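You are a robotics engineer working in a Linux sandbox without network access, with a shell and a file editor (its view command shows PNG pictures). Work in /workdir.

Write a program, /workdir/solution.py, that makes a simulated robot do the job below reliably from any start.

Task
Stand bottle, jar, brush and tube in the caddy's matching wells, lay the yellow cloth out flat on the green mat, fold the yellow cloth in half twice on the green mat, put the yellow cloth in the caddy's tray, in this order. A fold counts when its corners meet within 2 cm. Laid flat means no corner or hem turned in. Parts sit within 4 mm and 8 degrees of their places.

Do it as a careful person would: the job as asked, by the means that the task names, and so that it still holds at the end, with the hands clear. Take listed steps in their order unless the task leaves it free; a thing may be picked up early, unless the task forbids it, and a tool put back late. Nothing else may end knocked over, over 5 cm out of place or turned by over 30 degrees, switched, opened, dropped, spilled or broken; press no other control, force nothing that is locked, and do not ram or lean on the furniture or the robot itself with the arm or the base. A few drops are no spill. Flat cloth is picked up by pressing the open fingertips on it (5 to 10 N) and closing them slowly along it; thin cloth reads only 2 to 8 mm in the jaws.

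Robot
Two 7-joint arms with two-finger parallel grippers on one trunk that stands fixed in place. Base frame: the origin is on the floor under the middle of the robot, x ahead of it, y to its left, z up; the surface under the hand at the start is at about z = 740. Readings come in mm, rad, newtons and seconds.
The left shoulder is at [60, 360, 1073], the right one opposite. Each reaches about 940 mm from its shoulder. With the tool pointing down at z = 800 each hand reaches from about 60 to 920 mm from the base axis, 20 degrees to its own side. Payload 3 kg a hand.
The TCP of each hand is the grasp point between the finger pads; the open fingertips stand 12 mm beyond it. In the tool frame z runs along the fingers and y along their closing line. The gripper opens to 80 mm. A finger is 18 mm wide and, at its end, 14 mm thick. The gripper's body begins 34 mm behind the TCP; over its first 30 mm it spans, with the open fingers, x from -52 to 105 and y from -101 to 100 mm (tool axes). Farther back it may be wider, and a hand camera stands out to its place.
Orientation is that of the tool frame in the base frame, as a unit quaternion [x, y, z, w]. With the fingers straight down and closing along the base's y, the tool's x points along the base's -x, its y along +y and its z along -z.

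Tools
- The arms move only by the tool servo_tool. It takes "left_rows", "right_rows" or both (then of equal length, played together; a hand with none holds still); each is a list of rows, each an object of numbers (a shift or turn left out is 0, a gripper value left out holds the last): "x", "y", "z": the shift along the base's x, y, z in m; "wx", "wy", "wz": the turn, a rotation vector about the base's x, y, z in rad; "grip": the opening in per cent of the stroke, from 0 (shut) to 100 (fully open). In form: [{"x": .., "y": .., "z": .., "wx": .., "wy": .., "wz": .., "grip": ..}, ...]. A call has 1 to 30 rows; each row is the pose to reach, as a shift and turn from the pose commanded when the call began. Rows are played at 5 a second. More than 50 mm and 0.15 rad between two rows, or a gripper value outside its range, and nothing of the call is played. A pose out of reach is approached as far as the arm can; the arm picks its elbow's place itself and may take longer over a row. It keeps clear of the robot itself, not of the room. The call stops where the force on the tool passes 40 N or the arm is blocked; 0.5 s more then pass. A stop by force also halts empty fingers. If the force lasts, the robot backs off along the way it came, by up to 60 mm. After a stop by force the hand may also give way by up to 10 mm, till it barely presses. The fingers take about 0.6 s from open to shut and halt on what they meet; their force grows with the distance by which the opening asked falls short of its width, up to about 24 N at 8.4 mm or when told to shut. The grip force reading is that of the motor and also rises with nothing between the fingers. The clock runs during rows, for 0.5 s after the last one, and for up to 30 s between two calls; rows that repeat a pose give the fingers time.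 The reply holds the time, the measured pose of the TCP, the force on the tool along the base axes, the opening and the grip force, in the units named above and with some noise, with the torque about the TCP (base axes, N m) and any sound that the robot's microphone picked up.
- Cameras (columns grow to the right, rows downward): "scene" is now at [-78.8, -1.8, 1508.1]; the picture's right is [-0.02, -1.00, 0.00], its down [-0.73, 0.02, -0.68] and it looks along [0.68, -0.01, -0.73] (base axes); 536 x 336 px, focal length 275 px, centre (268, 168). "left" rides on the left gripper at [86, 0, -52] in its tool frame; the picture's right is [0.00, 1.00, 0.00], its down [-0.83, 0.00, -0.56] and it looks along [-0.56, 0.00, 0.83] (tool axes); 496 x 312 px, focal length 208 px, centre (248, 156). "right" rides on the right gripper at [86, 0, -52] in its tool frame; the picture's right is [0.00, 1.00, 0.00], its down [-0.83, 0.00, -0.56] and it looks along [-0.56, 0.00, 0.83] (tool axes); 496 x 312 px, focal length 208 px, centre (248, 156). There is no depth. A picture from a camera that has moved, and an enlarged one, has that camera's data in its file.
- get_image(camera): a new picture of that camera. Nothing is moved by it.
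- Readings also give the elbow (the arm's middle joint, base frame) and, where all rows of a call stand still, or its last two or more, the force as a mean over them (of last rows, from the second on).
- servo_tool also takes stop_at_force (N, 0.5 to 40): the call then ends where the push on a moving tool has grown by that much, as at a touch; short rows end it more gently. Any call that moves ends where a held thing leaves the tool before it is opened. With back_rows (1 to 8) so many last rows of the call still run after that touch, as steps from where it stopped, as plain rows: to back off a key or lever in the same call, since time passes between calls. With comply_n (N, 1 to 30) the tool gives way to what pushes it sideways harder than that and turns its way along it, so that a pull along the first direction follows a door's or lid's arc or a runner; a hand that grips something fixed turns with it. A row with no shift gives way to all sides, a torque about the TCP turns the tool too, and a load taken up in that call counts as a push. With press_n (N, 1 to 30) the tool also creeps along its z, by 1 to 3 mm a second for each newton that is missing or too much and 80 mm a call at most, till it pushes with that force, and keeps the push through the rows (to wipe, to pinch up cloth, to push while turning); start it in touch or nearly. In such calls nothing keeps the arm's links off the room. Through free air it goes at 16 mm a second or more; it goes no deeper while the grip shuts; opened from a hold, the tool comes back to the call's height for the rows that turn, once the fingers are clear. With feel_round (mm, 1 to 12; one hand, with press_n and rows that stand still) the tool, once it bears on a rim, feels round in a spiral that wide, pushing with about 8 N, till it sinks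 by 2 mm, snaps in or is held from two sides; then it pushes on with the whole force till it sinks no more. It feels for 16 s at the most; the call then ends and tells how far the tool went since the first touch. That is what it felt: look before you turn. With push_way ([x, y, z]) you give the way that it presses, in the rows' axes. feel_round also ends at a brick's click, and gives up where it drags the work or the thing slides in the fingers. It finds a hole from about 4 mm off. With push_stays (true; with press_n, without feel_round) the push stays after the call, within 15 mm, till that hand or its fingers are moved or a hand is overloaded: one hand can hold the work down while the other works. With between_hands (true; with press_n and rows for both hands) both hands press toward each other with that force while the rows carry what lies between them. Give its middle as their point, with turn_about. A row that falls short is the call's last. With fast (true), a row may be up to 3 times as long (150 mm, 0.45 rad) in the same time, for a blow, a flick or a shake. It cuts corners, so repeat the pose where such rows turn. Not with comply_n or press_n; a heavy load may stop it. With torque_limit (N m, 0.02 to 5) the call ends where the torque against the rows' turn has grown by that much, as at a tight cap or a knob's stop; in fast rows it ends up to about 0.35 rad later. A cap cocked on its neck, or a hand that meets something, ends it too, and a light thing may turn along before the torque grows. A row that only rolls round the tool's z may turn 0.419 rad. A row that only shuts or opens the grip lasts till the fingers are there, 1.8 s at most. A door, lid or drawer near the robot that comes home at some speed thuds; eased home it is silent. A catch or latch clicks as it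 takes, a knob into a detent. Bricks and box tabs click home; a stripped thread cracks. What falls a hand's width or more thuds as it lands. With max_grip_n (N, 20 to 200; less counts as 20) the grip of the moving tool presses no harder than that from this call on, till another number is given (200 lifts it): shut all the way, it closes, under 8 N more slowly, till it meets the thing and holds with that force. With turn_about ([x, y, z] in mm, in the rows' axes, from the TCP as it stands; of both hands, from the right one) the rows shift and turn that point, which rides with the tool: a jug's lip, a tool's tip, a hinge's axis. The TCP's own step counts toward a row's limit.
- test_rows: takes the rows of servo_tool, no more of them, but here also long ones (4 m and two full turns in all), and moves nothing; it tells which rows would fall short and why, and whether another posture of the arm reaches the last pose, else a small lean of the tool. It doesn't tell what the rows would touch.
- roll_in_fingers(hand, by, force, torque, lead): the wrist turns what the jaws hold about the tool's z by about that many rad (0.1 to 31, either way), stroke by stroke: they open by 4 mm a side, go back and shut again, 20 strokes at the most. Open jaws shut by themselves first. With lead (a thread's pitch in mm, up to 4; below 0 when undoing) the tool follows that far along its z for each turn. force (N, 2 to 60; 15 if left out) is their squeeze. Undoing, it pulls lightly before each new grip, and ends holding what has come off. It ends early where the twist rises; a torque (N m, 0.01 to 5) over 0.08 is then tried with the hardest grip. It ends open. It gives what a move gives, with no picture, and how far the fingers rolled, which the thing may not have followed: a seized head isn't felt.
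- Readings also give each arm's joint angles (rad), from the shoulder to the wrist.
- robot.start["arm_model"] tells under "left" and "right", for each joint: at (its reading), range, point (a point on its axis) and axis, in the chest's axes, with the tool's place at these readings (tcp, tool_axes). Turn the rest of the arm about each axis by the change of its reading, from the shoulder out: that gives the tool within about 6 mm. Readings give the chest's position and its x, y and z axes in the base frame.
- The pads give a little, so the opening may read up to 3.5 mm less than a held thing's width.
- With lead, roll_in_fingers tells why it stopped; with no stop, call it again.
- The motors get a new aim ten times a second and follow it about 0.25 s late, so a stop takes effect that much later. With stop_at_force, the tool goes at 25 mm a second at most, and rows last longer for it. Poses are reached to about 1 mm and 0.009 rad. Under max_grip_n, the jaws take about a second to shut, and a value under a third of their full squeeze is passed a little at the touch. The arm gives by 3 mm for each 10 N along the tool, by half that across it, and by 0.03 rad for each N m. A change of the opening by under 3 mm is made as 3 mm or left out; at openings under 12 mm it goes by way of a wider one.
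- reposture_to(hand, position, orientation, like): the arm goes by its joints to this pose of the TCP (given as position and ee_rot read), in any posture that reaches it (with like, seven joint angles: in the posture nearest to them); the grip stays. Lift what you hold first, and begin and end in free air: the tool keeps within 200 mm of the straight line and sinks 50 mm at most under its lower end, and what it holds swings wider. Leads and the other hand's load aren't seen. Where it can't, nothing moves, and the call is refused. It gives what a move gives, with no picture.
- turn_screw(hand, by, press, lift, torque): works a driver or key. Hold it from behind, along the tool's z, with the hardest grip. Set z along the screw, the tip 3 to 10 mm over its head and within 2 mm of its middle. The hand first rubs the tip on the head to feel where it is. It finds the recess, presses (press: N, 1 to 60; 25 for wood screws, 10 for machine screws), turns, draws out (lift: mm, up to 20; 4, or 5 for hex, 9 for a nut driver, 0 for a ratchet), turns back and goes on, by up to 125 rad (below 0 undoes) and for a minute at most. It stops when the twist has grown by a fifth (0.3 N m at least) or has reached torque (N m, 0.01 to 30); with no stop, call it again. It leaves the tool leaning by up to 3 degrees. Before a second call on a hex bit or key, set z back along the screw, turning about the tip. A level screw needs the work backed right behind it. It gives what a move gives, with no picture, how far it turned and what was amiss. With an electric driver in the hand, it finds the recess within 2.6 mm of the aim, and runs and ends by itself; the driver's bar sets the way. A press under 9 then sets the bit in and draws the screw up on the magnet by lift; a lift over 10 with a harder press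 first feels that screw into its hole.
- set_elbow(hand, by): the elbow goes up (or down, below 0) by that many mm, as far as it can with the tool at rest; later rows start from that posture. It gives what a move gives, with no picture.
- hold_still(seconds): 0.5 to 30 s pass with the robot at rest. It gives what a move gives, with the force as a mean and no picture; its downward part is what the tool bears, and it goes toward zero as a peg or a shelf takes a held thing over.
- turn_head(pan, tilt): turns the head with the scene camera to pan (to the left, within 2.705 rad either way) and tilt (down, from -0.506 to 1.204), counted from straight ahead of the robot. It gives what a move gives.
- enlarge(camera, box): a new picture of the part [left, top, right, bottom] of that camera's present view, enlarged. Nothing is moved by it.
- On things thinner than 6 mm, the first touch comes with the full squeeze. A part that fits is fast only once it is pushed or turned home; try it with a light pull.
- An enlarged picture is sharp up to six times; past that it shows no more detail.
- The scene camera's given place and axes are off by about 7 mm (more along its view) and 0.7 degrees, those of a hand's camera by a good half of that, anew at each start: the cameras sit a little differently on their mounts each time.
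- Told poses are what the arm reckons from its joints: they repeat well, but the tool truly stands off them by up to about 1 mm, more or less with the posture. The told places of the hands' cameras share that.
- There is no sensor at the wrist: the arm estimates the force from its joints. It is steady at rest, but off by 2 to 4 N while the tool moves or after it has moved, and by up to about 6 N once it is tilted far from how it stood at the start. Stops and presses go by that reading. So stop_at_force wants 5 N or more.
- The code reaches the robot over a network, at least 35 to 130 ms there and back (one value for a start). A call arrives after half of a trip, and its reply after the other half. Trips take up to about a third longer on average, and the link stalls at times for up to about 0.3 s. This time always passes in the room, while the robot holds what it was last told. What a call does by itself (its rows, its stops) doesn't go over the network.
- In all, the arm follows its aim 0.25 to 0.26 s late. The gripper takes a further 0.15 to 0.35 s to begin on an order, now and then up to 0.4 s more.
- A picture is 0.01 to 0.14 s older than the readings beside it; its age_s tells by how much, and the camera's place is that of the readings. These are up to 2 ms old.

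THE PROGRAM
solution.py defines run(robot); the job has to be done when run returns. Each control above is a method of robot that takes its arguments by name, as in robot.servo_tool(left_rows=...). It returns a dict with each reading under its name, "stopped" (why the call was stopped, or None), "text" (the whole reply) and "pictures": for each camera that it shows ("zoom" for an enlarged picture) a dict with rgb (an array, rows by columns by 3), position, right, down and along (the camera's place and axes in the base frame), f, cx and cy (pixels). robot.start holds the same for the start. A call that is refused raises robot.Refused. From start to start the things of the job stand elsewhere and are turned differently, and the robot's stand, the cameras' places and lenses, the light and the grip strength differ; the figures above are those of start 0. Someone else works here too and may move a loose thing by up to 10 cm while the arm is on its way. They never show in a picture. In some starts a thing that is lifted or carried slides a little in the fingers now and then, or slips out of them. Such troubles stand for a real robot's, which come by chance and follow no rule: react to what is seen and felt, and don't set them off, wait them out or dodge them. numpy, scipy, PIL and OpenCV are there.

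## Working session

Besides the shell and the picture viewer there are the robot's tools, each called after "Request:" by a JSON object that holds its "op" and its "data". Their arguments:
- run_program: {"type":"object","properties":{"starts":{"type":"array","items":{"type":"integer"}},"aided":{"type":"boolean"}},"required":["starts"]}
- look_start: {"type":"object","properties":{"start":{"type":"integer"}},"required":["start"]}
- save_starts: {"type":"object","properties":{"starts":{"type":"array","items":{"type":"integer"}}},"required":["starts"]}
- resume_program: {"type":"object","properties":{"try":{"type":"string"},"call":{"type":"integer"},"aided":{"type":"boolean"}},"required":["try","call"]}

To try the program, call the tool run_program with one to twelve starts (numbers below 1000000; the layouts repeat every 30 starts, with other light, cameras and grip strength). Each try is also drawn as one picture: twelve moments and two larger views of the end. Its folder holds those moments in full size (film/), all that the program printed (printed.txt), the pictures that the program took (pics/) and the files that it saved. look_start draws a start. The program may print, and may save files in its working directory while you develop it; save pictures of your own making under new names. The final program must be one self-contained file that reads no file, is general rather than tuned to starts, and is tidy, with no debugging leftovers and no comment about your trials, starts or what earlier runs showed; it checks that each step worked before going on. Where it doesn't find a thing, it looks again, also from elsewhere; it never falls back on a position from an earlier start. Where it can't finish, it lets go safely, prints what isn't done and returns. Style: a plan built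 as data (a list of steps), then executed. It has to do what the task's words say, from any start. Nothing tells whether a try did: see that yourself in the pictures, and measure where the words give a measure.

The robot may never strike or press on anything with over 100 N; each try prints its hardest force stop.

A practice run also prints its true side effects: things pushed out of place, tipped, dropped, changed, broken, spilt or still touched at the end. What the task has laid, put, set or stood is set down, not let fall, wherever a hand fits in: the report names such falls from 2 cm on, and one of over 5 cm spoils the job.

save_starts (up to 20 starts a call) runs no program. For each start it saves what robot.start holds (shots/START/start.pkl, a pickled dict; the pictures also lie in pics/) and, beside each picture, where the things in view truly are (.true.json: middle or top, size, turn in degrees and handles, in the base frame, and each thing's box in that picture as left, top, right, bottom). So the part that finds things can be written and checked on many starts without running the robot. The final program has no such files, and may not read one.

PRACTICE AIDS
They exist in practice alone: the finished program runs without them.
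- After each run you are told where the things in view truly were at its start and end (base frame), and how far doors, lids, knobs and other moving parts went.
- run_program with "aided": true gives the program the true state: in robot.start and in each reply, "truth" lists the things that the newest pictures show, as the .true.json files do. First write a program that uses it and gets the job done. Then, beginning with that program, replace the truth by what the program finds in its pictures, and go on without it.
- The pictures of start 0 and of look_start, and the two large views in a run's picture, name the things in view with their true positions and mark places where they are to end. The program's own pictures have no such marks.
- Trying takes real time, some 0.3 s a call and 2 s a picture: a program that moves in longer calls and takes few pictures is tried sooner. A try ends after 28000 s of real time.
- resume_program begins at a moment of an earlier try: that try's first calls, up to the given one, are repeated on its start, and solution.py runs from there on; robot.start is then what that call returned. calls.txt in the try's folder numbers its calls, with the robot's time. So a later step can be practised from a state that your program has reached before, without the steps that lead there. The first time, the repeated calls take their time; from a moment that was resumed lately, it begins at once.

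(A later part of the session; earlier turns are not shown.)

Request:
{"op": "run_program", "data": {"starts": [0,1,2,3,4,5,7,8,9,13,17,24], "aided": true}}

```text
start 0: the program ran to its end; ended at 1265 s after 803 calls; force stops 0; side effects: none; picture: runs/038_start0/film.png
truly, at the start (base frame, mm): alcohol bottle middle [477.0, 152.0, 788.0], turned -45.0 degrees; flux jar middle [481.0, 7.0, 765.0], turned -45.0 degrees; dusting brush middle [407.0, 74.0, 783.0], turned -45.0 degrees; swab tube middle [548.0, 81.0, 778.0], turned -45.0 degrees; yellow cloth middle [819.0, -204.0, 758.0], its own corners [[892.0, -138.0, 741.0], [866.0, -225.0, 741.0], [788.0, -258.0, 744.0], [729.0, -131.0, 741.0]], 21% lying open; caddy's tray top [481.0, 78.0, 744.0], turned -45.0 degrees; cleaning caddy middle [506.0, 103.0, 751.0], turned -45.0 degrees
truly, at the end (base frame, mm): alcohol bottle middle [525.0, 241.0, 788.0], turned -45.0 degrees; flux jar middle [569.0, 193.0, 765.0], turned -45.0 degrees; dusting brush middle [612.0, 152.0, 783.0], turned -45.0 degrees; swab tube middle [648.0, 116.0, 778.0], turned -45.0 degrees; yellow cloth middle [736.0, -122.0, 743.0], its own corners [[941.0, -126.0, 748.0], [745.0, 43.0, 758.0], [528.0, -116.0, 746.0], [735.0, -321.0, 741.0]], 96% lying open; green mat top [827.0, -191.0, 740.0], turned -45.0 degrees; caddy's tray top [481.0, 78.0, 744.0], turned -45.0 degrees; cleaning caddy middle [505.0, 103.0, 751.0], turned -45.0 degrees
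Not done: lay the cloth out flat on the mat; fold the cloth in half; fold the cloth in half again; put the cloth in the tray; leave all items in their wells; find the cloth; lay the cloth out flat on the mat; fold the cloth in half; fold the cloth in half again; put the cloth in the tray; find the cloth; lay the cloth out flat on the mat; fold the cloth in half; fold the cloth in half again; put the cloth in the tray; find the cloth; lay the cloth out flat on the mat; fold the cloth in half; fold the cloth in half again; put the cloth in the tray

start 1: the program ran to its end; ended at 1272 s after 796 calls; force stops 0; side effects: none; picture: runs/038_start1/film.png
truly, at the start (base frame, mm): alcohol bottle middle [477.0, 223.0, 788.0], turned -45.0 degrees; flux jar middle [481.0, 78.0, 765.0], turned -45.0 degrees; dusting brush middle [407.0, 145.0, 783.0], turned -45.0 degrees; swab tube middle [548.0, 152.0, 778.0], turned -45.0 degrees; yellow cloth middle [819.0, -133.0, 758.0], its own corners [[892.0, -68.0, 741.0], [866.0, -154.0, 741.0], [788.0, -187.0, 744.0], [729.0, -60.0, 741.0]], 21% lying open; green mat top [827.0, -120.0, 740.0], turned -45.0 degrees; caddy's tray top [481.0, 148.0, 744.0], turned -45.0 degrees; cleaning caddy middle [506.0, 173.0, 751.0], turned -45.0 degrees
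truly, at the end (base frame, mm): alcohol bottle middle [524.0, 309.0, 788.0], turned -45.0 degrees; flux jar middle [568.0, 265.0, 765.0], turned -45.0 degrees; dusting brush middle [611.0, 222.0, 783.0], turned -45.0 degrees; swab tube middle [647.0, 179.0, 780.0], turned -44.0 degrees; yellow cloth middle [720.0, -63.0, 746.0], its own corners [[755.0, 125.0, 741.0], [764.0, -30.0, 741.0], [756.0, -265.0, 748.0], [541.0, -72.0, 741.0]], 71% lying open; green mat top [827.0, -120.0, 740.0], turned -45.0 degrees; caddy's tray top [480.0, 148.0, 744.0], turned -45.0 degrees; cleaning caddy middle [505.0, 173.0, 751.0], turned -45.0 degrees
Not done: lay the cloth out flat on the mat; fold the cloth in half; fold the cloth in half again; put the cloth in the tray; leave all items in their wells; find the cloth; lay the cloth out flat on the mat; fold the cloth in half; fold the cloth in half again; put the cloth in the tray; find the cloth; lay the cloth out flat on the mat; fold the cloth in half; fold the cloth in half again; put the cloth in the tray; find the cloth; lay the cloth out flat on the mat; fold the cloth in half; fold the cloth in half again; put the cloth in the tray

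start 2: the program ran to its end; ended at 1255 s after 739 calls; force stops 0; side effects: none; picture: runs/038_start2/film.png
truly, at the start (base frame, mm): alcohol bottle middle [477.0, 152.0, 788.0], turned -45.0 degrees; flux jar middle [481.0, 7.0, 765.0], turned -45.0 degrees; dusting brush middle [407.0, 74.0, 783.0], turned -45.0 degrees; swab tube middle [548.0, 81.0, 778.0], turned -45.0 degrees; yellow cloth middle [819.0, -204.0, 758.0], its own corners [[892.0, -138.0, 741.0], [866.0, -225.0, 741.0], [788.0, -258.0, 744.0], [729.0, -131.0, 741.0]], 21% lying open; green mat top [827.0, -191.0, 740.0], turned -45.0 degrees; caddy's tray top [481.0, 78.0, 744.0], turned -45.0 degrees; cleaning caddy middle [506.0, 103.0, 751.0], turned -45.0 degrees
truly, at the end (base frame, mm): alcohol bottle middle [523.0, 240.0, 788.0], turned -45.0 degrees; flux jar middle [569.0, 195.0, 765.0], turned 45.0 degrees; dusting brush middle [612.0, 152.0, 783.0], turned -45.0 degrees; swab tube middle [647.0, 117.0, 778.0], turned -44.0 degrees; yellow cloth middle [731.0, -113.0, 744.0], its own corners [[531.0, -104.0, 741.0], [733.0, -305.0, 753.0], [927.0, -112.0, 741.0], [743.0, 45.0, 741.0]], 89% lying open; green mat top [827.0, -191.0, 740.0], turned -45.0 degrees; caddy's tray top [481.0, 78.0, 744.0], turned -45.0 degrees; cleaning caddy middle [505.0, 103.0, 751.0], turned -45.0 degrees
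Not done: lay the cloth out flat on the mat; fold the cloth in half; fold the cloth in half again; put the cloth in the tray; leave all items in their wells; find the cloth; lay the cloth out flat on the mat; fold the cloth in half; fold the cloth in half again; put the cloth in the tray; find the cloth; lay the cloth out flat on the mat; fold the cloth in half; fold the cloth in half again; put the cloth in the tray; find the cloth; lay the cloth out flat on the mat; fold the cloth in half; fold the cloth in half again; put the cloth in the tray

start 3: the program ran to its end; ended at 1294 s after 787 calls; force stops 0; side effects: none; picture: runs/038_start3/film.png
truly, at the start (base frame, mm): alcohol bottle middle [442.0, 187.0, 788.0], turned -45.0 degrees; flux jar middle [445.0, 42.0, 765.0], turned -45.0 degrees; dusting brush middle [371.0, 110.0, 783.0], turned -45.0 degrees; swab tube middle [513.0, 117.0, 778.0], turned -45.0 degrees; yellow cloth middle [784.0, -168.0, 758.0], its own corners [[857.0, -103.0, 741.0], [831.0, -190.0, 741.0], [752.0, -223.0, 744.0], [694.0, -95.0, 741.0]], 21% lying open; green mat top [792.0, -156.0, 740.0], turned -45.0 degrees; caddy's tray top [445.0, 113.0, 744.0], turned -45.0 degrees; cleaning caddy middle [470.0, 138.0, 751.0], turned -45.0 degrees
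truly, at the end (base frame, mm): alcohol bottle middle [488.0, 276.0, 788.0], turned -45.0 degrees; flux jar middle [534.0, 229.0, 765.0], turned -45.0 degrees; dusting brush middle [577.0, 187.0, 783.0], turned -45.0 degrees; swab tube middle [612.0, 152.0, 778.0], turned -46.0 degrees; yellow cloth middle [689.0, -89.0, 745.0], its own corners [[889.0, -76.0, 742.0], [680.0, 48.0, 747.0], [494.0, -69.0, 746.0], [686.0, -287.0, 741.0]], 82% lying open; green mat top [792.0, -156.0, 740.0], turned -45.0 degrees; caddy's tray top [445.0, 113.0, 744.0], turned -45.0 degrees; cleaning caddy middle [470.0, 138.0, 751.0], turned -45.0 degrees
Not done: lay the cloth out flat on the mat; fold the cloth in half; fold the cloth in half again; put the cloth in the tray; leave all items in their wells; find the cloth; lay the cloth out flat on the mat; fold the cloth in half; fold the cloth in half again; put the cloth in the tray; find the cloth; lay the cloth out flat on the mat; fold the cloth in half; fold the cloth in half again; put the cloth in the tray; find the cloth; lay the cloth out flat on the mat; fold the cloth in half; fold the cloth in half again; put the cloth in the tray

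start 4: the program ran to its end; ended at 1290 s after 814 calls; force stops 0; side effects: none; picture: runs/038_start4/film.png
truly, at the start (base frame, mm): alcohol bottle middle [477.0, 152.0, 788.0], turned -45.0 degrees; flux jar middle [481.0, 7.0, 765.0], turned -45.0 degrees; dusting brush middle [407.0, 74.0, 783.0], turned -45.0 degrees; swab tube middle [548.0, 81.0, 778.0], turned -45.0 degrees; yellow cloth middle [819.0, -204.0, 758.0], its own corners [[892.0, -138.0, 741.0], [866.0, -225.0, 741.0], [788.0, -258.0, 744.0], [729.0, -131.0, 741.0]], 21% lying open; green mat top [827.0, -191.0, 740.0], turned -45.0 degrees; caddy's tray top [481.0, 78.0, 744.0], turned -45.0 degrees; cleaning caddy middle [506.0, 103.0, 751.0], turned -45.0 degrees
truly, at the end (base frame, mm): alcohol bottle middle [523.0, 240.0, 788.0], turned -45.0 degrees; flux jar middle [570.0, 195.0, 765.0], turned -44.0 degrees; dusting brush middle [613.0, 152.0, 783.0], turned -45.0 degrees; swab tube middle [647.0, 116.0, 778.0], turned -58.0 degrees; yellow cloth middle [728.0, -121.0, 746.0], its own corners [[871.0, -165.0, 742.0], [749.0, 76.0, 747.0], [530.0, -113.0, 747.0], [736.0, -312.0, 749.0]], 82% lying open; green mat top [827.0, -191.0, 740.0], turned -45.0 degrees; caddy's tray top [481.0, 78.0, 744.0], turned -45.0 degrees; cleaning caddy middle [505.0, 103.0, 751.0], turned -45.0 degrees
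Not done: lay the cloth out flat on the mat; fold the cloth in half; fold the cloth in half again; put the cloth in the tray; leave all items in their wells; find the cloth; lay the cloth out flat on the mat; fold the cloth in half; fold the cloth in half again; put the cloth in the tray; find the cloth; lay the cloth out flat on the mat; fold the cloth in half; fold the cloth in half again; put the cloth in the tray; find the cloth; lay the cloth out flat on the mat; fold the cloth in half; fold the cloth in half again; put the cloth in the tray

start 5: the program ran to its end; ended at 1299 s after 823 calls; force stops 0; side effects: none; picture: runs/038_start5/film.png
truly, at the start (base frame, mm): alcohol bottle middle [477.0, 152.0, 788.0], turned -45.0 degrees; flux jar middle [481.0, 7.0, 765.0], turned -45.0 degrees; dusting brush middle [407.0, 74.0, 783.0], turned -45.0 degrees; swab tube middle [548.0, 81.0, 778.0], turned -45.0 degrees; yellow cloth middle [819.0, -204.0, 758.0], its own corners [[892.0, -138.0, 741.0], [866.0, -225.0, 741.0], [788.0, -258.0, 744.0], [729.0, -131.0, 741.0]], 21% lying open; green mat top [827.0, -191.0, 740.0], turned -45.0 degrees; caddy's tray top [481.0, 78.0, 744.0], turned -45.0 degrees; cleaning caddy middle [506.0, 103.0, 751.0], turned -45.0 degrees
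truly, at the end (base frame, mm): alcohol bottle middle [523.0, 240.0, 788.0], turned -39.0 degrees; flux jar middle [569.0, 194.0, 765.0], turned -45.0 degrees; dusting brush middle [612.0, 152.0, 783.0], turned -45.0 degrees; swab tube middle [648.0, 116.0, 778.0], turned -45.0 degrees; yellow cloth middle [703.0, -124.0, 749.0], its own corners [[745.0, -317.0, 741.0], [772.0, -73.0, 741.0], [695.0, 62.0, 747.0], [538.0, -164.0, 741.0]], 60% lying open; green mat top [827.0, -191.0, 740.0], turned -45.0 degrees; caddy's tray top [481.0, 78.0, 744.0], turned -45.0 degrees; cleaning caddy middle [505.0, 103.0, 751.0], turned -45.0 degrees
Not done: lay the cloth out flat on the mat; fold the cloth in half; fold the cloth in half again; put the cloth in the tray; leave all items in their wells; find the cloth; lay the cloth out flat on the mat; fold the cloth in half; fold the cloth in half again; put the cloth in the tray; find the cloth; lay the cloth out flat on the mat; fold the cloth in half; fold the cloth in half again; put the cloth in the tray; find the cloth; lay the cloth out flat on the mat; fold the cloth in half; fold the cloth in half again; put the cloth in the tray

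start 7: the program ran to its end; ended at 1263 s after 777 calls; force stops 0; side effects: none; picture: runs/038_start7/film.png
truly, at the start (base frame, mm): alcohol bottle middle [477.0, 223.0, 788.0], turned -45.0 degrees; flux jar middle [481.0, 78.0, 765.0], turned -45.0 degrees; dusting brush middle [407.0, 145.0, 783.0], turned -45.0 degrees; swab tube middle [548.0, 152.0, 778.0], turned -45.0 degrees; yellow cloth middle [819.0, -133.0, 758.0], its own corners [[892.0, -68.0, 741.0], [866.0, -154.0, 741.0], [788.0, -187.0, 744.0], [729.0, -60.0, 741.0]], 21% lying open; green mat top [827.0, -120.0, 740.0], turned -45.0 degrees; caddy's tray top [481.0, 148.0, 744.0], turned -45.0 degrees; cleaning caddy middle [506.0, 173.0, 751.0], turned -45.0 degrees
truly, at the end (base frame, mm): alcohol bottle middle [523.0, 310.0, 788.0], turned -45.0 degrees; flux jar middle [569.0, 264.0, 765.0], turned -46.0 degrees; dusting brush middle [612.0, 223.0, 783.0], turned -56.0 degrees; swab tube middle [647.0, 187.0, 778.0], turned -45.0 degrees; yellow cloth middle [728.0, -47.0, 747.0], its own corners [[549.0, -63.0, 741.0], [729.0, 123.0, 747.0], [807.0, -90.0, 741.0], [745.0, -196.0, 741.0]], 71% lying open; green mat top [827.0, -120.0, 740.0], turned -45.0 degrees; caddy's tray top [481.0, 149.0, 744.0], turned -45.0 degrees; cleaning caddy middle [505.0, 173.0, 751.0], turned -45.0 degrees
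Not done: lay the cloth out flat on the mat; fold the cloth in half; fold the cloth in half again; put the cloth in the tray; find the cloth; lay the cloth out flat on the mat; fold the cloth in half; fold the cloth in half again; put the cloth in the tray; find the cloth; lay the cloth out flat on the mat; fold the cloth in half; fold the cloth in half again; put the cloth in the tray

start 8: the program ran to its end; ended at 1281 s after 759 calls; force stops 2, the hardest at 40 N; side effects: none; picture: runs/038_start8/film.png
truly, at the start (base frame, mm): alcohol bottle middle [442.0, 258.0, 788.0], turned -45.0 degrees; flux jar middle [445.0, 113.0, 765.0], turned -45.0 degrees; dusting brush middle [371.0, 180.0, 783.0], turned -45.0 degrees; swab tube middle [513.0, 187.0, 778.0], turned -45.0 degrees; yellow cloth middle [784.0, -98.0, 758.0], its own corners [[857.0, -32.0, 741.0], [831.0, -119.0, 741.0], [752.0, -152.0, 744.0], [694.0, -24.0, 741.0]], 21% lying open; green mat top [792.0, -85.0, 740.0], turned -45.0 degrees; caddy's tray top [445.0, 184.0, 744.0], turned -45.0 degrees; cleaning caddy middle [470.0, 209.0, 751.0], turned -45.0 degrees
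truly, at the end (base frame, mm): alcohol bottle middle [487.0, 347.0, 788.0], turned -45.0 degrees; flux jar middle [532.0, 302.0, 765.0], turned -45.0 degrees; dusting brush middle [575.0, 259.0, 783.0], turned -45.0 degrees; swab tube middle [612.0, 224.0, 778.0], turned -45.0 degrees; yellow cloth middle [762.0, 44.0, 752.0], its own corners [[805.0, -6.0, 741.0], [749.0, -117.0, 742.0], [672.0, 103.0, 741.0], [752.0, 174.0, 742.0]], 34% lying open; green mat top [792.0, -85.0, 740.0], turned -45.0 degrees; caddy's tray top [445.0, 185.0, 744.0], turned -45.0 degrees; cleaning caddy middle [469.0, 210.0, 751.0], turned -45.0 degrees
Not done: lay the cloth out flat on the mat; fold the cloth in half; fold the cloth in half again; put the cloth in the tray; leave all items in their wells; find the cloth; lay the cloth out flat on the mat; fold the cloth in half; fold the cloth in half again; put the cloth in the tray; find the cloth; lay the cloth out flat on the mat; fold the cloth in half; fold the cloth in half again; put the cloth in the tray; find the cloth; lay the cloth out flat on the mat; fold the cloth in half; fold the cloth in half again; put the cloth in the tray

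start 9: the program ran to its end; ended at 1345 s after 832 calls; force stops 0; side effects: none; picture: runs/038_start9/film.png
truly, at the start (base frame, mm): alcohol bottle middle [477.0, 152.0, 788.0], turned -45.0 degrees; flux jar middle [481.0, 7.0, 765.0], turned -45.0 degrees; dusting brush middle [407.0, 74.0, 783.0], turned -45.0 degrees; swab tube middle [548.0, 81.0, 778.0], turned -45.0 degrees; yellow cloth middle [819.0, -204.0, 758.0], its own corners [[892.0, -138.0, 741.0], [866.0, -225.0, 741.0], [788.0, -258.0, 744.0], [729.0, -131.0, 741.0]], 21% lying open; green mat top [827.0, -191.0, 740.0], turned -45.0 degrees; caddy's tray top [481.0, 78.0, 744.0], turned -45.0 degrees; cleaning caddy middle [506.0, 103.0, 751.0], turned -45.0 degrees
truly, at the end (base frame, mm): alcohol bottle middle [524.0, 239.0, 788.0], turned -45.0 degrees; flux jar middle [570.0, 192.0, 765.0], turned -45.0 degrees; dusting brush middle [612.0, 151.0, 783.0], turned -45.0 degrees; swab tube middle [647.0, 115.0, 778.0], turned -45.0 degrees; yellow cloth middle [707.0, -150.0, 746.0], its own corners [[732.0, 42.0, 750.0], [531.0, -132.0, 741.0], [706.0, -358.0, 746.0], [803.0, -116.0, 741.0]], 68% lying open; green mat top [827.0, -191.0, 740.0], turned -45.0 degrees; caddy's tray top [481.0, 78.0, 744.0], turned -45.0 degrees; cleaning caddy middle [506.0, 103.0, 751.0], turned -45.0 degrees
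Not done: lay the cloth out flat on the mat; fold the cloth in half; fold the cloth in half again; put the cloth in the tray; find the cloth; lay the cloth out flat on the mat; fold the cloth in half; fold the cloth in half again; put the cloth in the tray

start 13: the program ran to its end; ended at 1294 s after 756 calls; force stops 0; side effects: none; picture: runs/038_start13/film.png
truly, at the start (base frame, mm): alcohol bottle middle [442.0, 187.0, 788.0], turned -45.0 degrees; flux jar middle [445.0, 42.0, 765.0], turned -45.0 degrees; dusting brush middle [371.0, 110.0, 783.0], turned -45.0 degrees; swab tube middle [513.0, 117.0, 778.0], turned -45.0 degrees; yellow cloth middle [784.0, -168.0, 758.0], its own corners [[857.0, -103.0, 741.0], [831.0, -190.0, 741.0], [752.0, -223.0, 744.0], [694.0, -95.0, 741.0]], 21% lying open; green mat top [792.0, -156.0, 740.0], turned -45.0 degrees; caddy's tray top [445.0, 113.0, 744.0], turned -45.0 degrees; cleaning caddy middle [470.0, 138.0, 751.0], turned -45.0 degrees
truly, at the end (base frame, mm): alcohol bottle middle [488.0, 277.0, 788.0], turned -45.0 degrees; flux jar middle [533.0, 232.0, 765.0], turned -45.0 degrees; dusting brush middle [577.0, 189.0, 783.0], turned -45.0 degrees; swab tube middle [612.0, 154.0, 778.0], turned -44.0 degrees; yellow cloth middle [667.0, -90.0, 747.0], its own corners [[695.0, 102.0, 741.0], [747.0, -57.0, 741.0], [672.0, -296.0, 753.0], [506.0, -67.0, 751.0]], 64% lying open; green mat top [792.0, -156.0, 740.0], turned -45.0 degrees; caddy's tray top [445.0, 114.0, 744.0], turned -45.0 degrees; cleaning caddy middle [470.0, 139.0, 751.0], turned -45.0 degrees
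Not done: lay the cloth out flat on the mat; fold the cloth in half; fold the cloth in half again; put the cloth in the tray; leave all items in their wells; find the cloth; lay the cloth out flat on the mat; fold the cloth in half; fold the cloth in half again; put the cloth in the tray; find the cloth; lay the cloth out flat on the mat; fold the cloth in half; fold the cloth in half again; put the cloth in the tray; find the cloth; lay the cloth out flat on the mat; fold the cloth in half; fold the cloth in half again; put the cloth in the tray

start 17: the program ran to its end; ended at 1359 s after 860 calls; force stops 0; side effects: none; picture: runs/038_start17/film.png
truly, at the start (base frame, mm): alcohol bottle middle [407.0, 223.0, 788.0], turned -45.0 degrees; flux jar middle [410.0, 78.0, 765.0], turned -45.0 degrees; dusting brush middle [336.0, 145.0, 783.0], turned -45.0 degrees; swab tube middle [477.0, 152.0, 778.0], turned -45.0 degrees; yellow cloth middle [749.0, -133.0, 758.0], its own corners [[822.0, -68.0, 741.0], [795.0, -154.0, 741.0], [717.0, -187.0, 744.0], [659.0, -60.0, 741.0]], 21% lying open; green mat top [757.0, -120.0, 740.0], turned -45.0 degrees; caddy's tray top [410.0, 148.0, 744.0], turned -45.0 degrees; cleaning caddy middle [435.0, 173.0, 751.0], turned -45.0 degrees
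truly, at the end (base frame, mm): alcohol bottle middle [453.0, 311.0, 788.0], turned -45.0 degrees; flux jar middle [500.0, 264.0, 765.0], turned -45.0 degrees; dusting brush middle [542.0, 222.0, 783.0], turned -45.0 degrees; swab tube middle [580.0, 180.0, 780.0], turned -45.0 degrees; yellow cloth middle [641.0, -36.0, 746.0], its own corners [[455.0, -68.0, 741.0], [651.0, 100.0, 742.0], [666.0, 57.0, 750.0], [700.0, -196.0, 749.0]], 61% lying open; green mat top [757.0, -120.0, 740.0], turned -45.0 degrees; caddy's tray top [410.0, 149.0, 744.0], turned -45.0 degrees; cleaning caddy middle [435.0, 173.0, 751.0], turned -45.0 degrees
Not done: lay the cloth out flat on the mat; fold the cloth in half; fold the cloth in half again; put the cloth in the tray; find the cloth; lay the cloth out flat on the mat; fold the cloth in half; fold the cloth in half again; put the cloth in the tray; find the cloth; lay the cloth out flat on the mat; fold the cloth in half; fold the cloth in half again; put the cloth in the tray

start 24: the program ran to its end; ended at 1278 s after 804 calls; force stops 0; side effects: none; picture: runs/038_start24/film.png
truly, at the start (base frame, mm): alcohol bottle middle [407.0, 223.0, 788.0], turned -45.0 degrees; flux jar middle [410.0, 78.0, 765.0], turned -45.0 degrees; dusting brush middle [336.0, 145.0, 783.0], turned -45.0 degrees; swab tube middle [477.0, 152.0, 778.0], turned -45.0 degrees; yellow cloth middle [749.0, -133.0, 758.0], its own corners [[822.0, -68.0, 741.0], [795.0, -154.0, 741.0], [717.0, -187.0, 744.0], [659.0, -60.0, 741.0]], 21% lying open; green mat top [757.0, -120.0, 740.0], turned -45.0 degrees; caddy's tray top [410.0, 148.0, 744.0], turned -45.0 degrees; cleaning caddy middle [435.0, 173.0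, 751.0], turned -45.0 degrees
truly, at the end (base frame, mm): alcohol bottle middle [453.0, 311.0, 788.0], turned -44.0 degrees; flux jar middle [499.0, 265.0, 765.0], turned -45.0 degrees; dusting brush middle [544.0, 222.0, 783.0], turned -46.0 degrees; swab tube middle [577.0, 188.0, 778.0], turned -45.0 degrees; yellow cloth middle [646.0, -60.0, 745.0], its own corners [[681.0, 129.0, 753.0], [467.0, -44.0, 751.0], [652.0, -266.0, 745.0], [707.0, -26.0, 741.0]], 75% lying open; green mat top [757.0, -120.0, 740.0], turned -45.0 degrees; caddy's tray top [410.0, 149.0, 744.0], turned -45.0 degrees; cleaning caddy middle [435.0, 173.0, 751.0], turned -45.0 degrees
Not done: lay the cloth out flat on the mat; fold the cloth in half; fold the cloth in half again; put the cloth in the tray; leave all items in their wells; find the cloth; lay the cloth out flat on the mat; fold the cloth in half; fold the cloth in half again; put the cloth in the tray; find the cloth; lay the cloth out flat on the mat; fold the cloth in half; fold the cloth in half again; put the cloth in the tray; find the cloth; lay the cloth out flat on the mat; fold the cloth in half; fold the cloth in half again; put the cloth in the tray
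```

```bash
cd /workdir; python dev/sum.py 038 | cut -c1-170
```

```text
== start0
   o0.21#31 SPREAD R2.0 L2.8 s293 R2.0 s237 o0.68#44 | 275 
   NEAR L3.8 R2.4 s203 o0.86#51 st25 g[5,8,6,12] t[27,4,8,38] a753 | 315 
   SIDE L2.4 R4.2 s240 o0.86#58 st20 g[5,8,3,3] t[29,43,8,6] a752 | 355 
   SIDE Lx R3.2 L2.0 s217 o0.87#67 st16 g[8,2,8,4] t[8,22,35,6] a765 | 410 
   SIDE L2.4 Rx R2.4 | 437 stopped in row 14 (right hand): the held thing left the tool; the comm [lay_out,throw_flat,hang]
   o0.21#74 | 458 
   SPREAD Rx R3.4 R2.4 L2.8 s291 R2.0 s211 o0.69#89 | 573 
   SPREAD R2.4 L2.4 s316 R2.2 s224 o0.65#102 | 666 
   NEAR L2.2 R2.2 s230 o0.86#109 st23 g[1,8,21,8] t[20,4,44,51] a763 | 704 
   SIDE L3.2 R2.0 s240 o0.82#116 st28 g[1,14,5,25] t[8,14,8,46] a721 | 745 
   NEAR L3.6 Rx R2.4 s223 o0.75#125 | 794 
   NEAR L3.2 Rx R2.4 s228 o0.8#134 | 844 
   SIDE L1.6 R2.8 s257 o0.82#141 st18 g[11,17,8,4] t[75,39,11,4] a719 | 886 
   TURN L2.4 R2.4 s261 o0.62#148 | 925 
   SPREAD R2.4 L3.0 s366 Rx Rx R2.4 s214 o0.67#165 | 1045 
   NEAR L2.2 R2.8 s230 o0.94#172 st16 g[6,3,18,5] t[7,6,43,13] a851 | 1083 
   SIDE L2.6 Rx R2.2 s226 o0.95#181 st14 g[3,7,1,19] t[7,3,6,41] a856 | 1137 
   NEAR L2.0 R2.2 s236 o0.94#188 st13 g[4,6,2,18] t[4,4,6,39] a852 | 1175 
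   NEAR L2.4 R2.0 s237 o0.96#195 st12 g[3,7,1,18] t[8,5,8,40] a854 | 1213 
   NEAR L2.4 Rx R2.0 s233 o0.96#204 st14 g[2,7,1,18] t[5,4,8,40] a852 | 1262 
== start1
   o0.21#31 SPREAD R1.8 L2.6 s306 R1.8 s226 o0.59#44 | 291 
   NEAR Lx R2.6 L2.4 s215 o0.93#53 st8 g[10,9,7,7] t[19,20,9,7] a822 | 343 
   SIDE L2.2 R2.4 s228 o0.91#60 st14 g[8,3,1,7] t[5,6,10,7] a800 | 384 
   SIDE Lx R2.2 L2.0 s240 o0.96#69 st9 g[6,0,4,8] t[6,2,15,5] a851 | DONE 439 flat
   L2.4 R2.4 o0.5#77 m[11,13] [302,148,293,150] st8 g[10,4,3,1] | DONE 478 FOLD1
   L11.0 R11.6 o0.35#85 | 518 
   o0.35#87 | 520 
   o0.35#89 | 522 
   SPREAD R2.4 Lx L3.4 s264 | 586 a tip of the cloth lies out of reach [lay_out,find_an_edge,take_tip]
   o0.26#100 | 595 
   SPREAD R2.8 R3.8 R1.6 L9.8 s336 R2.4 s279 o0.52#115 | 718 
   SPREAD R2.0 L2.4 s338 Rx R10.8 s208 o0.53#130 | 822 
   NEAR L2.2 R2.4 s194 o0.83#137 st23 g[15,9,24,15] t[33,9,28,49] a746 | 862 
   TURN L2.8 R2.8 s217 o0.65#144 | 903 
   SPREAD R2.0 L2.0 s366 Rx R2.4 s223 o0.75#159 | 1011 
   NEAR | 1015 the cloth lies out of reach [lay_out,throw_flat,take_edge]
   o0.75#163 | 1022 
   SIDE L2.8 Rx R2.4 s230 o0.95#172 st11 g[6,10,0,16] t[4,10,10,36] a856 | 1074 
   NEAR L2.0 R2.2 s242 o0.95#179 st11 g[2,10,1,16] t[0,11,9,15] a853 | 1114 
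   NEAR L2.8 R2.2 s232 o0.96#186 st10 g[2,9,1,14] t[1,10,11,13] a857 | 1156 
   NEAR L2.8 R2.2 s231 o0.96#193 st9 g[1,9,0,14] t[2,10,10,13] a854 | 1194 
   NEAR L2.8 R2.2 s231 o0.93#200 st11 g[1,9,2,16] t[13,10,11,14] a833 | 1231 
   TURN L2.8 R2.2 s229 o0.71#207 | 1268 
== start2
   o0.21#48 SPREAD R2.0 L2.3 s276 R2.0 s235 o0.46#61 | 399 
   SPREAD R2.3 Lx L2.3 s344 R2.3 s227 o0.69#76 | 509 
   NEAR L2.0 Rx R2.3 s218 o0.86#85 st14 g[1,5,11,7] t[2,15,51,14] a768 | 560 
   SIDE L2.0 R2.0 s237 o0.93#92 st14 g[9,7,16,7] t[9,8,55,15] a822 | 602 
   SIDE L2.6 R1.7 s236 o0.9#99 st27 g[3,10,0,7] t[24,5,8,38] a799 | 646 
   SIDE Lx R2.3 L2.6 s238 o0.88#108 st24 g[3,11,13,2] t[17,9,16,9] a779 | 703 
   SIDE L2.6 Rx | 720 an arm fell short of its aim [lay_out,throw_flat,take_edge]
   o0.88#113 st18 g[8,10,14,3] t[5,8,18,7] a778 | 729 
   SIDE L2.6 R2.0 s199 o0.78#120 | 771 
   TURN L2.3 R2.3 s218 o0.61#127 | 811 
   NEAR L2.0 R2.3 s234 o0.84#134 st20 g[5,6,11,12] t[6,23,15,37] a740 | 852 
   NEAR L2.3 R2.3 s235 o0.93#141 st34 g[20,5,11,10] t[34,5,14,45] a817 | 893 
   TURN L2.3 R2.3 s238 o0.73#148 | 934 
   NEAR L2.3 R2.6 s224 o0.8#155 st25 g[9,1,26,20] t[11,27,103,30] a717 | 974 
   SIDE L1.7 R2.3 s217 o0.94#162 st15 g[17,5,9,4] t[22,2,13,12] a835 | 1017 
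   TURN L2.0 R2.3 s227 o0.77#169 | 1057 
   TURN L2.3 R2.9 s223 o0.63#176 | 1100 
   SPREAD R2.9 R2.0 L2.0 s334 R2.6 s231 o0.6#190 | 1211 
   NEAR L2.6 R2.0 s229 o0.89#197 st23 g[2,12,7,6] t[21,12,16,36] a785 | 1252 
== start3
   o0.21#31 SPREAD R10.9 R2.2 L2.6 s347 R1.9 s239 o0.67#45 | 304 
   NEAR Lx R2.4 L2.2 s227 o0.93#54 st7 g[7,3,4,3] t[8,10,2,4] a826 | DONE 356 flat
   L2.4 R2.6 o0.5#62 m[8,16] [300,145,289,149] st7 g[7,7,3,4] | DONE 400 FOLD1
   L8.6 R10.9 o0.3#70 | 440 
   o0.3#72 | 442 
   o0.3#74 | 444 
   SPREAD R2.2 L3.5 s277 | 498 a tip of the cloth lies out of reach [lay_out,find_an_edge,take_tip]
   o0.26#83 | 510 
   SPREAD R2.9 R1.8 L2.6 s287 R1.9 s232 o0.7#97 | 626 
   SPREAD R2.6 L2.6 s339 Rx R2.2 s251 o0.65#112 | 736 
   NEAR L2.1 R2.4 s199 o0.81#119 st61 g[18,13,4,15] t[53,14,11,29] a702 | 778 
   TURN L2.9 R2.6 s231 o0.69#126 | 820 
   NEAR L2.6 Rx R2.4 s228 o0.82#135 st19 g[2,13,21,26] t[2,19,77,59] a721 | 872 
   NEAR L2.2 R2.1 s237 o0.81#142 st24 g[7,1,20,36] t[7,14,86,67] a703 | 911 
   NEAR L2.4 R2.1 s233 o0.8#149 st25 g[7,4,17,38] t[7,21,85,73] a701 | 953 
   NEAR L2.2 R2.2 s233 o0.8#156 st18 g[1,6,15,26] t[0,21,81,57] a703 | 992 
   TURN L2.7 R2.2 s227 o0.61#163 | 1032 
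   SPREAD R2.2 L2.6 s371 R2.1 s237 o0.61#176 | 1130 
   SPREAD R10.6 R1.9 L1.9 s291 R2.6 s255 o0.48#190 | 1238 
   NEAR L2.6 Rx R1.9 s214 o0.82#199 | 1291 
== start4
   o0.21#36 SPREAD R1.9 L2.9 s268 R2.1 s251 o0.42#49 | 297 
   SPREAD R2.1 L2.1 s324 R2.5 s280 o0.46#62 | 390 
   SPREAD R2.1 L3.8 s272 | 443 a tip of the cloth lies out of reach [lay_out,find_an_edge,take_tip]
   o0.28#71 | 454 
   SPREAD R3.8 R1.9 L2.3 s320 | 510 the cloth slipped out of the fingers [lay_out,find_an_edge,trail_next_corner]
   o0.23#79 m[19,35,50,55,60,66] [174,131,158,146] st52 g[30,42,9,20] | 533 
   SPREAD R2.9 R3.8 R2.5 | 583 an arm fell short of its aim [lay_out,find_an_edge,take_tip]
   o0.2#86 m[3,22,24,63,76,79] [140,200,143,100] st49 g[12,29,13,28] | 603 
   SPREAD R2.5 L1.9 s294 R2.5 s258 o0.67#99 | 696 
   NEAR L2.5 Rx R2.7 s235 o0.76#108 | 750 
   SIDE L2.3 R2.3 s238 o0.85#115 st30 g[1,2,8,24] t[10,2,14,43] a749 | 791 
   NEAR L2.1 R2.5 s236 o0.85#122 st27 g[1,6,3,18] t[4,5,10,37] a755 | 829 
   NEAR L2.3 R2.5 s237 o0.81#129 st25 g[1,4,1,33] t[14,2,7,64] a716 | 867 
   NEAR L2.3 R2.5 s237 o0.81#136 st23 g[10,8,5,28] t[9,8,13,88] a712 | 905 
   NEAR L2.1 R2.5 s238 o0.86#143 st26 g[0,2,2,16] t[7,3,4,44] a769 | 944 
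   TURN L2.1 R2.3 s241 o0.67#150 | 981 
   NEAR L2.3 R2.3 s226 o0.83#157 st29 g[7,2,18,6] t[8,33,47,15] a738 | 1019 
   SIDE L2.3 R2.3 s241 o0.84#164 st29 g[1,2,7,22] t[14,2,12,47] a744 | 1060 
   NEAR L2.1 R2.5 s240 o0.85#171 st22 g[6,4,3,15] t[20,5,10,34] a747 | 1098 
   NEAR L2.1 R2.5 s236 o0.79#178 | 1136 
   NEAR L2.5 R2.3 s237 o0.87#185 st26 g[3,1,1,22] t[28,1,5,40] a770 | 1174 
   NEAR L2.3 R2.3 s237 o0.83#192 st22 g[1,6,5,24] t[16,5,13,55] a736 | 1212 
   TURN L2.1 R2.5 s238 o0.73#199 | 1249 
   NEAR L2.3 R2.3 s236 o0.82#206 st21 g[5,6,15,13] t[6,25,42,18] a728 | 1287 
== start5
   o0.21#31 SPREAD R2.0 L2.5 s288 R2.4 s184 o0.5#44 | 275 
   NEAR Lx R2.4 L2.5 s224 o0.88#53 st22 g[20,4,12,15] t[20,5,7,48] a754 | 329 
   TURN Lx R2.4 L2.5 s230 o0.76#62 | 378 
   NEAR L2.2 Rx R2.3 s232 o0.97#71 st6 g[1,2,6,0] t[3,3,1,5] a851 | DONE 429 flat
   L2.5 R2.5 o0.52#79 m[5,8] [298,146,294,150] st7 g[4,3,1,1] | DONE 469 FOLD1
   L3.4 R11.5 o0.3#87 | 510 
   o0.3#89 | 511 
   o0.3#91 | 513 
   SPREAD R2.0 L2.3 s253 R2.4 s239 o0.68#104 | 601 
   SPREAD R2.2 L2.6 s365 Rx Rx R2.6 s216 o0.75#121 | 722 
   NEAR L2.2 R2.4 s230 o0.84#128 st35 g[1,9,12,15] t[28,9,7,24] a718 | 760 
   NEAR L2.5 R2.4 s232 o0.87#135 st28 g[7,4,9,14] t[29,5,3,23] a764 | 800 
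   NEAR L3.0 R2.4 s229 o0.87#142 st22 g[0,5,8,17] t[22,6,3,34] a752 | 838 
   NEAR L2.2 R2.4 s219 o0.89#149 st27 g[1,2,7,10] t[15,2,2,30] a779 | 876 
   SIDE L2.6 R2.6 s232 o0.89#156 st13 g[2,1,7,14] t[3,11,2,18] a775 | 917 
   NEAR L2.5 R1.9 s238 o0.94#163 st14 g[13,4,6,9] t[14,9,1,3] a814 | 957 
   TURN L2.4 R2.2 s251 o0.7#170 | 996 
   NEAR Lx R2.5 L2.2 s195 | 1032 an arm fell short of its aim [lay_out,throw_flat,flick]
   o0.22#178 | 1052 
   SPREAD Rx R3.5 R3.5 R3.5 R10.6 | 1129 a tip of the cloth lies out of reach [lay_out,find_an_edge,take_tip]
   o0.21#187 | 1148 
   SPREAD R4.4 R2.9 R3.4 R6.2 L3.2 s250 Rx R1.9 s186 o0.6#205 | 1296 
== start7
   o0.21#36 SPREAD R2.0 L2.9 s311 R2.0 s206 o0.55#49 | 316 
   NEAR L2.7 R2.2 s231 o0.95#56 st6 g[4,2,7,1] t[9,6,2,4] a825 | DONE 359 flat
   L2.2 R2.2 o0.49#64 m[6,8] [297,146,291,147] st7 g[5,5,2,4] | DONE 398 FOLD1
   L3.5 R4.1 o0.28#72 m[8,12,28,32,40,44] [160,172,141,151] st11 g[2,13,2,0] | DONE 442 FOLD2
   R2.0 o0.27#83 m[6,6,10,31,36,40] [150,150,182,150] st8 g[5,6,5,3] | 498 
   o0.27#85 m[6,6,10,31,36,40] [169,153,164,151] st9 g[9,14,9,4] | 503 
   o0.27#87 m[6,6,10,31,36,40] [168,153,165,151] st9 g[8,14,9,4] | 505 
   o0.27#89 m[6,6,10,31,36,40] [169,153,164,151] st9 g[9,14,8,3] | 507 
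   SPREAD R2.0 L2.4 s272 R2.2 s243 o0.74#102 | 600 
   NEAR Lx R2.2 L2.2 s230 o0.94#111 st28 g[9,5,7,9] t[10,2,35,5] a814 | 656 
   SIDE L2.5 Rx R2.2 s229 o0.96#120 st9 g[2,7,7,1] t[7,11,4,3] a825 | DONE 711 flat
   L2.2 R2.2 o0.5#128 m[9,12] [301,151,292,143] st8 g[2,9,2,2] | DONE 752 FOLD1
   L3.6 R3.6 o0.26#136 m[3,10,12,50,52,55] [153,160,144,148] st3 g[4,3,1,1] | DONE 796 FOLD2
   R2.0 o0.27#147 m[5,24,26,28,31,34] [148,161,163,154] st16 g[6,9,18,6] | DONE 846 TRAY
   | DONE 867 items
   o0.27#156 m[5,24,26,28,31,34] [158,158,170,159] st41 g[7,9,17,14] SPREAD R2.2 L2.0 s265 Rx R2.4 s199 o0.67#171 | 978 
   SPREAD R7.1 Rx R2.1 L2.1 s270 R2.4 s184 o0.57#186 | 1094 
   NEAR L2.9 R1.7 s204 o0.77#193 | 1135 
   SIDE L2.2 R2.5 s249 o0.82#200 st18 g[6,4,23,7] t[68,16,31,5] a715 | 1178 
   TURN L2.5 R2.4 s240 o0.62#207 | 1218 
   NEAR L2.2 R1.8 s197 o0.71#214 | 1260 
== start8
   o0.21#31 SPREAD R2.0 L2.4 s297 R2.0 s191 o0.56#44 | 294 
   NEAR L1.9 R2.2 s233 o0.86#51 st26 g[0,7,5,17] t[17,7,4,56] a751 | 336 
   NEAR L2.4 R2.2 s232 o0.84#58 st15 g[1,8,6,19] t[16,9,4,81] a741 | 375 
   NEAR L2.6 R2.2 s230 o0.86#65 st23 g[5,7,7,13] t[20,10,6,66] a762 | 414 
   NEAR L2.7 R2.2 s222 o0.84#72 st33 g[6,9,9,12] t[23,11,6,72] a727 | 456 
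   SIDE L2.7 R2.4 s246 o0.75#79 | 499 
   NEAR L3.1 R2.7 s250 o0.79#86 | 539 
   TURN L3.2 R3.1 s246 o0.59#93 | 578 
   NEAR L4.1 R2.4 s215 o0.75#100 | 619 
   SIDE L3.4 R1.9 s240 o0.73#107 | 662 
   NEAR L3.6 R3.6 s221 o0.75#114 | 703 
   NEAR L3.4 R1.9 s234 o0.72#121 | 745 
   NEAR L3.7 Rx R1.9 s255 | 779 stopped in row 6 (right hand): the held thing left the tool; the comma [lay_out,throw_flat,flick]
   o0.16#128 | 799 
   SPREAD R2.7 L2.9 s263 Rx R2.7 s216 o0.6#143 | 910 
   SPREAD R1.5 L2.6 s322 R2.0 s244 o0.58#156 | 1006 
   SPREAD R2.0 L2.4 s326 R1.4 s227 **40N@1094.0 o0.6#169 | 1104 
   SPREAD R2.4 L2.9 s263 R1.5 s250 **40N@1191.6 o0.51#182 | 1205 
   SPREAD R1.9 L2.0 s326 | 1266 a tip of the cloth lies out of reach [lay_out,find_an_edge,take_tip]
   o0.34#191 | 1278 
== start9
   o0.21#31 SPREAD R8.6 R2.3 L2.9 s304 Rx R2.3 s218 o0.68#47 | 305 
   NEAR Lx R2.3 L2.1 s232 o0.96#56 st5 g[2,4,1,2] t[5,5,3,3] a844 | DONE 358 flat
   L2.3 R2.3 o0.5#64 m[9,22] [294,146,292,148] st5 g[7,2,2,1] | DONE 398 FOLD1
   L3.6 R4.0 o0.28#72 m[8,13,13,18,18,19] [156,154,148,155] st8 g[9,3,9,3] | DONE 440 FOLD2
   R3.6 o0.27#83 m[9,14,14,14,16,17] [150,155,149,151] st7 g[4,9,5,4] | DONE 493 TRAY
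   | DONE 513 items
   o0.27#92 m[9,14,14,14,16,17] [157,156,160,153] st5 g[6,7,4,3] SPREAD R2.1 L2.5 s259 R1.7 s238 o0.72#105 | 612 
   NEAR L2.3 R2.3 s230 o0.91#112 st17 g[3,5,15,2] t[10,15,29,6] a782 | 652 
   SIDE L2.7 Rx R2.3 s230 o0.97#121 st5 g[1,1,0,7] t[4,3,6,4] a853 | DONE 709 flat
   L2.3 R2.3 o0.52#129 m[6,10] [299,146,296,147] st6 g[1,6,2,2] | DONE 748 FOLD1
   L3.4 R4.0 o0.26#137 m[7,11,12,16,19,22] [151,171,148,145] st11 g[2,14,5,7] | DONE 791 FOLD2
   R3.6 o0.27#148 m[9,9,13,18,24,25] [149,152,166,149] st8 g[4,5,8,9] | DONE 845 TRAY
   o0.27#151 m[9,9,13,18,24,25] [166,154,167,150] st8 g[5,7,10,6] SPREAD R2.5 | 880 a tip of the cloth lies out of reach [lay_out,find_an_edge,take_tip]
   o0.17#156 | 898 
   SPREAD R2.5 Lx Lx L2.3 s275 R3.4 s221 o0.45#173 | 1014 
   SPREAD R1.9 L3.6 s350 R1.9 s220 o0.65#186 | 1112 
   NEAR L2.1 R2.3 s218 o0.86#193 st24 g[8,14,8,11] t[23,16,27,9] a752 | 1151 
   SIDE | 1155 the cloth lies out of reach [lay_out,throw_flat,take_edge]
   o0.86#197 st20 g[8,13,7,12] t[22,14,25,10] a753 | 1161 
   SIDE | 1166 the cloth lies out of reach [lay_out,throw_flat,take_edge]
   o0.86#201 st18 g[9,13,7,10] t[23,14,24,9] a753 | 1172 
   SIDE | 1177 the cloth lies out of reach [lay_out,throw_flat,take_edge]
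   o0.86#205 st21 g[9,14,8,11] t[23,15,26,9] a753 | 1183 
   SIDE | 1188 the cloth lies out of reach [lay_out,throw_flat,take_edge]
   o0.86#209 st23 g[8,15,8,12] t[22,15,27,10] a752 | 1194 
   SIDE | 1198 the cloth lies out of reach [lay_out,throw_flat,take_edge]
   o0.86#213 st23 g[8,15,8,11] t[22,15,28,10] a752 | 1204 
   TURN L2.1 R2.3 s211 o0.73#220 | 1245 
   SPREAD R2.1 L3.1 s344 R2.1 s185 o0.68#233 | 1342 
== start13
   o0.21#31 SPREAD R1.9 L3.6 s281 R2.4 s170 o0.62#44 | 306 
   NEAR Lx R2.4 L2.4 s230 o0.94#53 st12 g[1,7,9,9] t[6,10,11,10] a822 | 361 
   SIDE L2.2 R1.9 s235 o0.96#60 st14 g[4,20,4,8] t[5,17,6,8] a841 | 405 
   SIDE Lx R2.2 L1.9 s234 o0.92#69 st25 g[7,1,8,8] t[10,13,22,10] a804 | 466 
   SIDE L2.4 Rx R1.9 s237 o0.98#78 st10 g[0,6,1,11] t[1,3,6,25] a860 | DONE 528 flat
   L2.4 R2.4 o0.49#86 m[6,9] [298,149,292,146] st6 g[5,6,3,3] | DONE 568 FOLD1
   L4.1 R9.8 o0.29#94 m[16,26,28,42,53,67] [195,179,144,147] st29 g[14,39,1,3] | 613 
   o0.29#96 m[16,26,28,42,53,67] [194,172,144,152] st25 g[19,33,0,2] | 615 
   o0.29#98 m[16,26,28,42,53,67] [193,172,144,152] st24 g[18,33,1,2] | 617 
   SPREAD R2.6 L1.9 s286 R1.9 s253 o0.74#111 | 722 
   NEAR L2.4 R2.2 s224 o0.96#118 st22 g[4,3,14,5] t[3,6,12,6] a840 | 764 
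   SIDE L2.4 R2.4 s245 o0.94#125 st15 g[2,1,2,22] t[4,6,9,20] a825 | 811 
   NEAR L2.4 R1.9 s243 o0.97#132 st13 g[3,3,4,20] t[4,5,7,19] a853 | 856 
   NEAR L2.4 Rx R2.4 s230 o0.91#141 st31 g[4,3,7,24] t[5,4,39,24] a798 | 912 
   NEAR L2.4 Rx R2.4 s230 o0.92#150 st28 g[4,6,3,25] t[6,4,35,24] a801 | 972 
   NEAR L2.2 R2.2 s229 o0.95#157 st15 g[1,5,4,22] t[1,3,5,21] a838 | 1013 
   TURN L2.4 Rx R2.4 s228 o0.68#166 | 1073 
   NEAR L2.4 R2.2 s227 o0.9#173 st19 g[3,4,21,8] t[14,4,41,20] a788 | 1115 
   NEAR L2.2 R2.2 s243 o0.86#180 st27 g[2,6,22,8] t[31,4,41,27] a765 | 1158 
   NEAR L2.4 R2.2 s242 o0.88#187 st27 g[6,4,23,8] t[29,1,43,29] a779 | 1200 
   SIDE L2.4 R2.4 s223 o0.91#194 st27 g[6,8,3,20] t[29,11,8,44] a786 | 1246 
   TURN L2.4 R2.2 s238 o0.64#201 | 1290 
== start17
   o0.21#31 SPREAD R2.1 L2.4 s313 R2.4 s215 o0.62#44 | 282 
   NEAR L2.4 R2.4 s240 o0.97#51 st6 g[1,4,3,3] t[3,4,4,1] a841 | DONE 322 flat
   L2.4 R2.4 o0.5#59 m[11,19] [306,148,297,152] st10 g[12,4,1,3] | 362 
   o0.5#61 m[11,19] [306,148,298,152] st11 g[12,4,1,3] | 365 
   SPREAD R2.1 L2.1 s346 Rx R2.4 s235 o0.74#76 | 469 
   NEAR Lx R2.4 L2.4 s227 o0.96#85 st6 g[3,5,4,1] t[5,6,3,3] a842 | DONE 517 flat
   L2.4 R2.4 o0.52#93 m[4,9] [299,147,295,148] st5 g[4,6,1,3] | DONE 555 FOLD1
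   L3.8 R4.5 o0.27#101 m[13,13,13,13,18,25] [150,161,150,156] st7 g[6,9,2,10] | DONE 597 FOLD2
   R3.5 o0.26#112 m[7,9,11,14,19,23] [143,150,152,152] st13 g[9,2,7,2] | DONE 651 TRAY
   | DONE 671 items
   o0.26#121 m[7,9,11,14,19,23] [159,151,159,155] st7 g[10,1,8,1] SPREAD R2.4 L2.4 s284 Rx R2.4 s213 o0.63#136 | 782 
   SPREAD R1.8 L2.8 s376 R2.1 s222 o0.69#149 | 874 
   NEAR | 874 the cloth lies out of reach [lay_out,throw_flat,take_edge]
   o0.69#151 | 879 
   SIDE L2.8 R3.1 s211 o0.75#158 | 920 
   SIDE L2.1 R2.8 s232 o0.87#165 st31 g[3,5,26,4] t[12,9,39,3] a756 | 962 
   NEAR L3.1 R2.8 s219 o0.87#172 st18 g[4,6,27,9] t[7,10,41,10] a771 | 1002 
   SIDE L2.4 R2.4 s208 o0.69#179 | 1044 
   NEAR L2.8 R2.8 s228 o0.86#186 st19 g[8,3,3,28] t[10,15,8,44] a743 | 1083 
   TURN L2.4 R2.4 s206 o0.68#193 | 1121 
   NEAR | 1121 the cloth lies out of reach [lay_out,throw_flat,take_edge]
   o0.68#195 | 1128 
   SIDE L2.8 R2.4 s229 o0.8#202 st19 g[8,11,12,29] t[10,28,71,45] a703 | 1170 
   NEAR L2.4 R3.8 s223 o0.81#209 st20 g[1,3,17,30] t[2,33,74,47] a714 | 1208 
   TURN L2.4 R3.1 s226 o0.56#216 | 1246 
   SPREAD R2.8 R2.1 L4.2 s280 R2.8 s220 o0.61#230 | 1356 
== start24
   o0.21#31 SPREAD R2.0 L4.3 s300 R2.5 s219 o0.56#44 | 294 
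   NEAR L2.3 R2.3 s229 o0.84#51 st19 g[6,8,22,15] t[22,3,44,66] a745 | 335 
   NEAR L2.2 R2.3 s228 o0.83#58 st16 g[2,7,8,19] t[13,2,12,81] a740 | 377 
   NEAR L2.3 R2.5 s230 o0.81#65 st10 g[8,7,8,5] t[8,3,10,91] a717 | 416 
   SIDE L2.9 R2.0 s258 o0.73#72 | 459 
   NEAR L3.1 R2.2 s263 o0.73#79 | 500 
   NEAR L3.8 R1.6 s249 o0.74#86 | 540 
   SPREAD R2.3 L3.4 s294 R1.6 s225 o0.54#99 | 631 
   SPREAD R2.3 Lx L2.3 s336 R2.3 s229 o0.68#114 | 740 
   NEAR L2.3 R1.6 s239 o0.92#121 st16 g[7,11,2,2] t[7,17,6,12] a815 | 780 
   SIDE Lx R2.3 L2.3 s236 o0.88#130 st29 g[3,13,6,1] t[3,11,35,14] a775 | 836 
   SIDE L2.5 R2.9 s221 o0.8#137 st19 g[6,11,24,24] t[8,27,56,41] a705 | 878 
   NEAR L2.3 R3.2 s221 o0.82#144 st16 g[9,8,22,20] t[9,24,46,40] a726 | 918 
   NEAR L2.3 R3.8 s225 o0.88#151 st17 g[5,6,15,24] t[8,28,37,38] a768 | 957 
   NEAR L2.7 R3.4 s222 o0.86#158 st24 g[10,7,12,22] t[10,21,43,38] a764 | 997 
   TURN L2.3 R3.6 s219 o0.77#165 | 1034 
   NEAR L2.7 R2.3 s235 o0.8#172 st34 g[11,23,22,2] t[60,19,56,29] a701 | 1073 
   SIDE L2.5 R2.9 s217 o0.79#179 | 1116 
   NEAR L4.0 R1.6 s245 o0.83#186 st11 g[7,0,11,14] t[26,5,19,40] a733 | 1158 
   NEAR L2.3 R2.5 s233 o0.91#193 st13 g[14,6,3,18] t[16,15,6,33] a809 | 1198 
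   NEAR L2.7 R2.5 s218 o0.95#200 st9 g[14,2,1,13] t[16,6,6,25] a836 | 1238 
   TURN L2.3 R2.3 s231 o0.75#207 | 1275 
```

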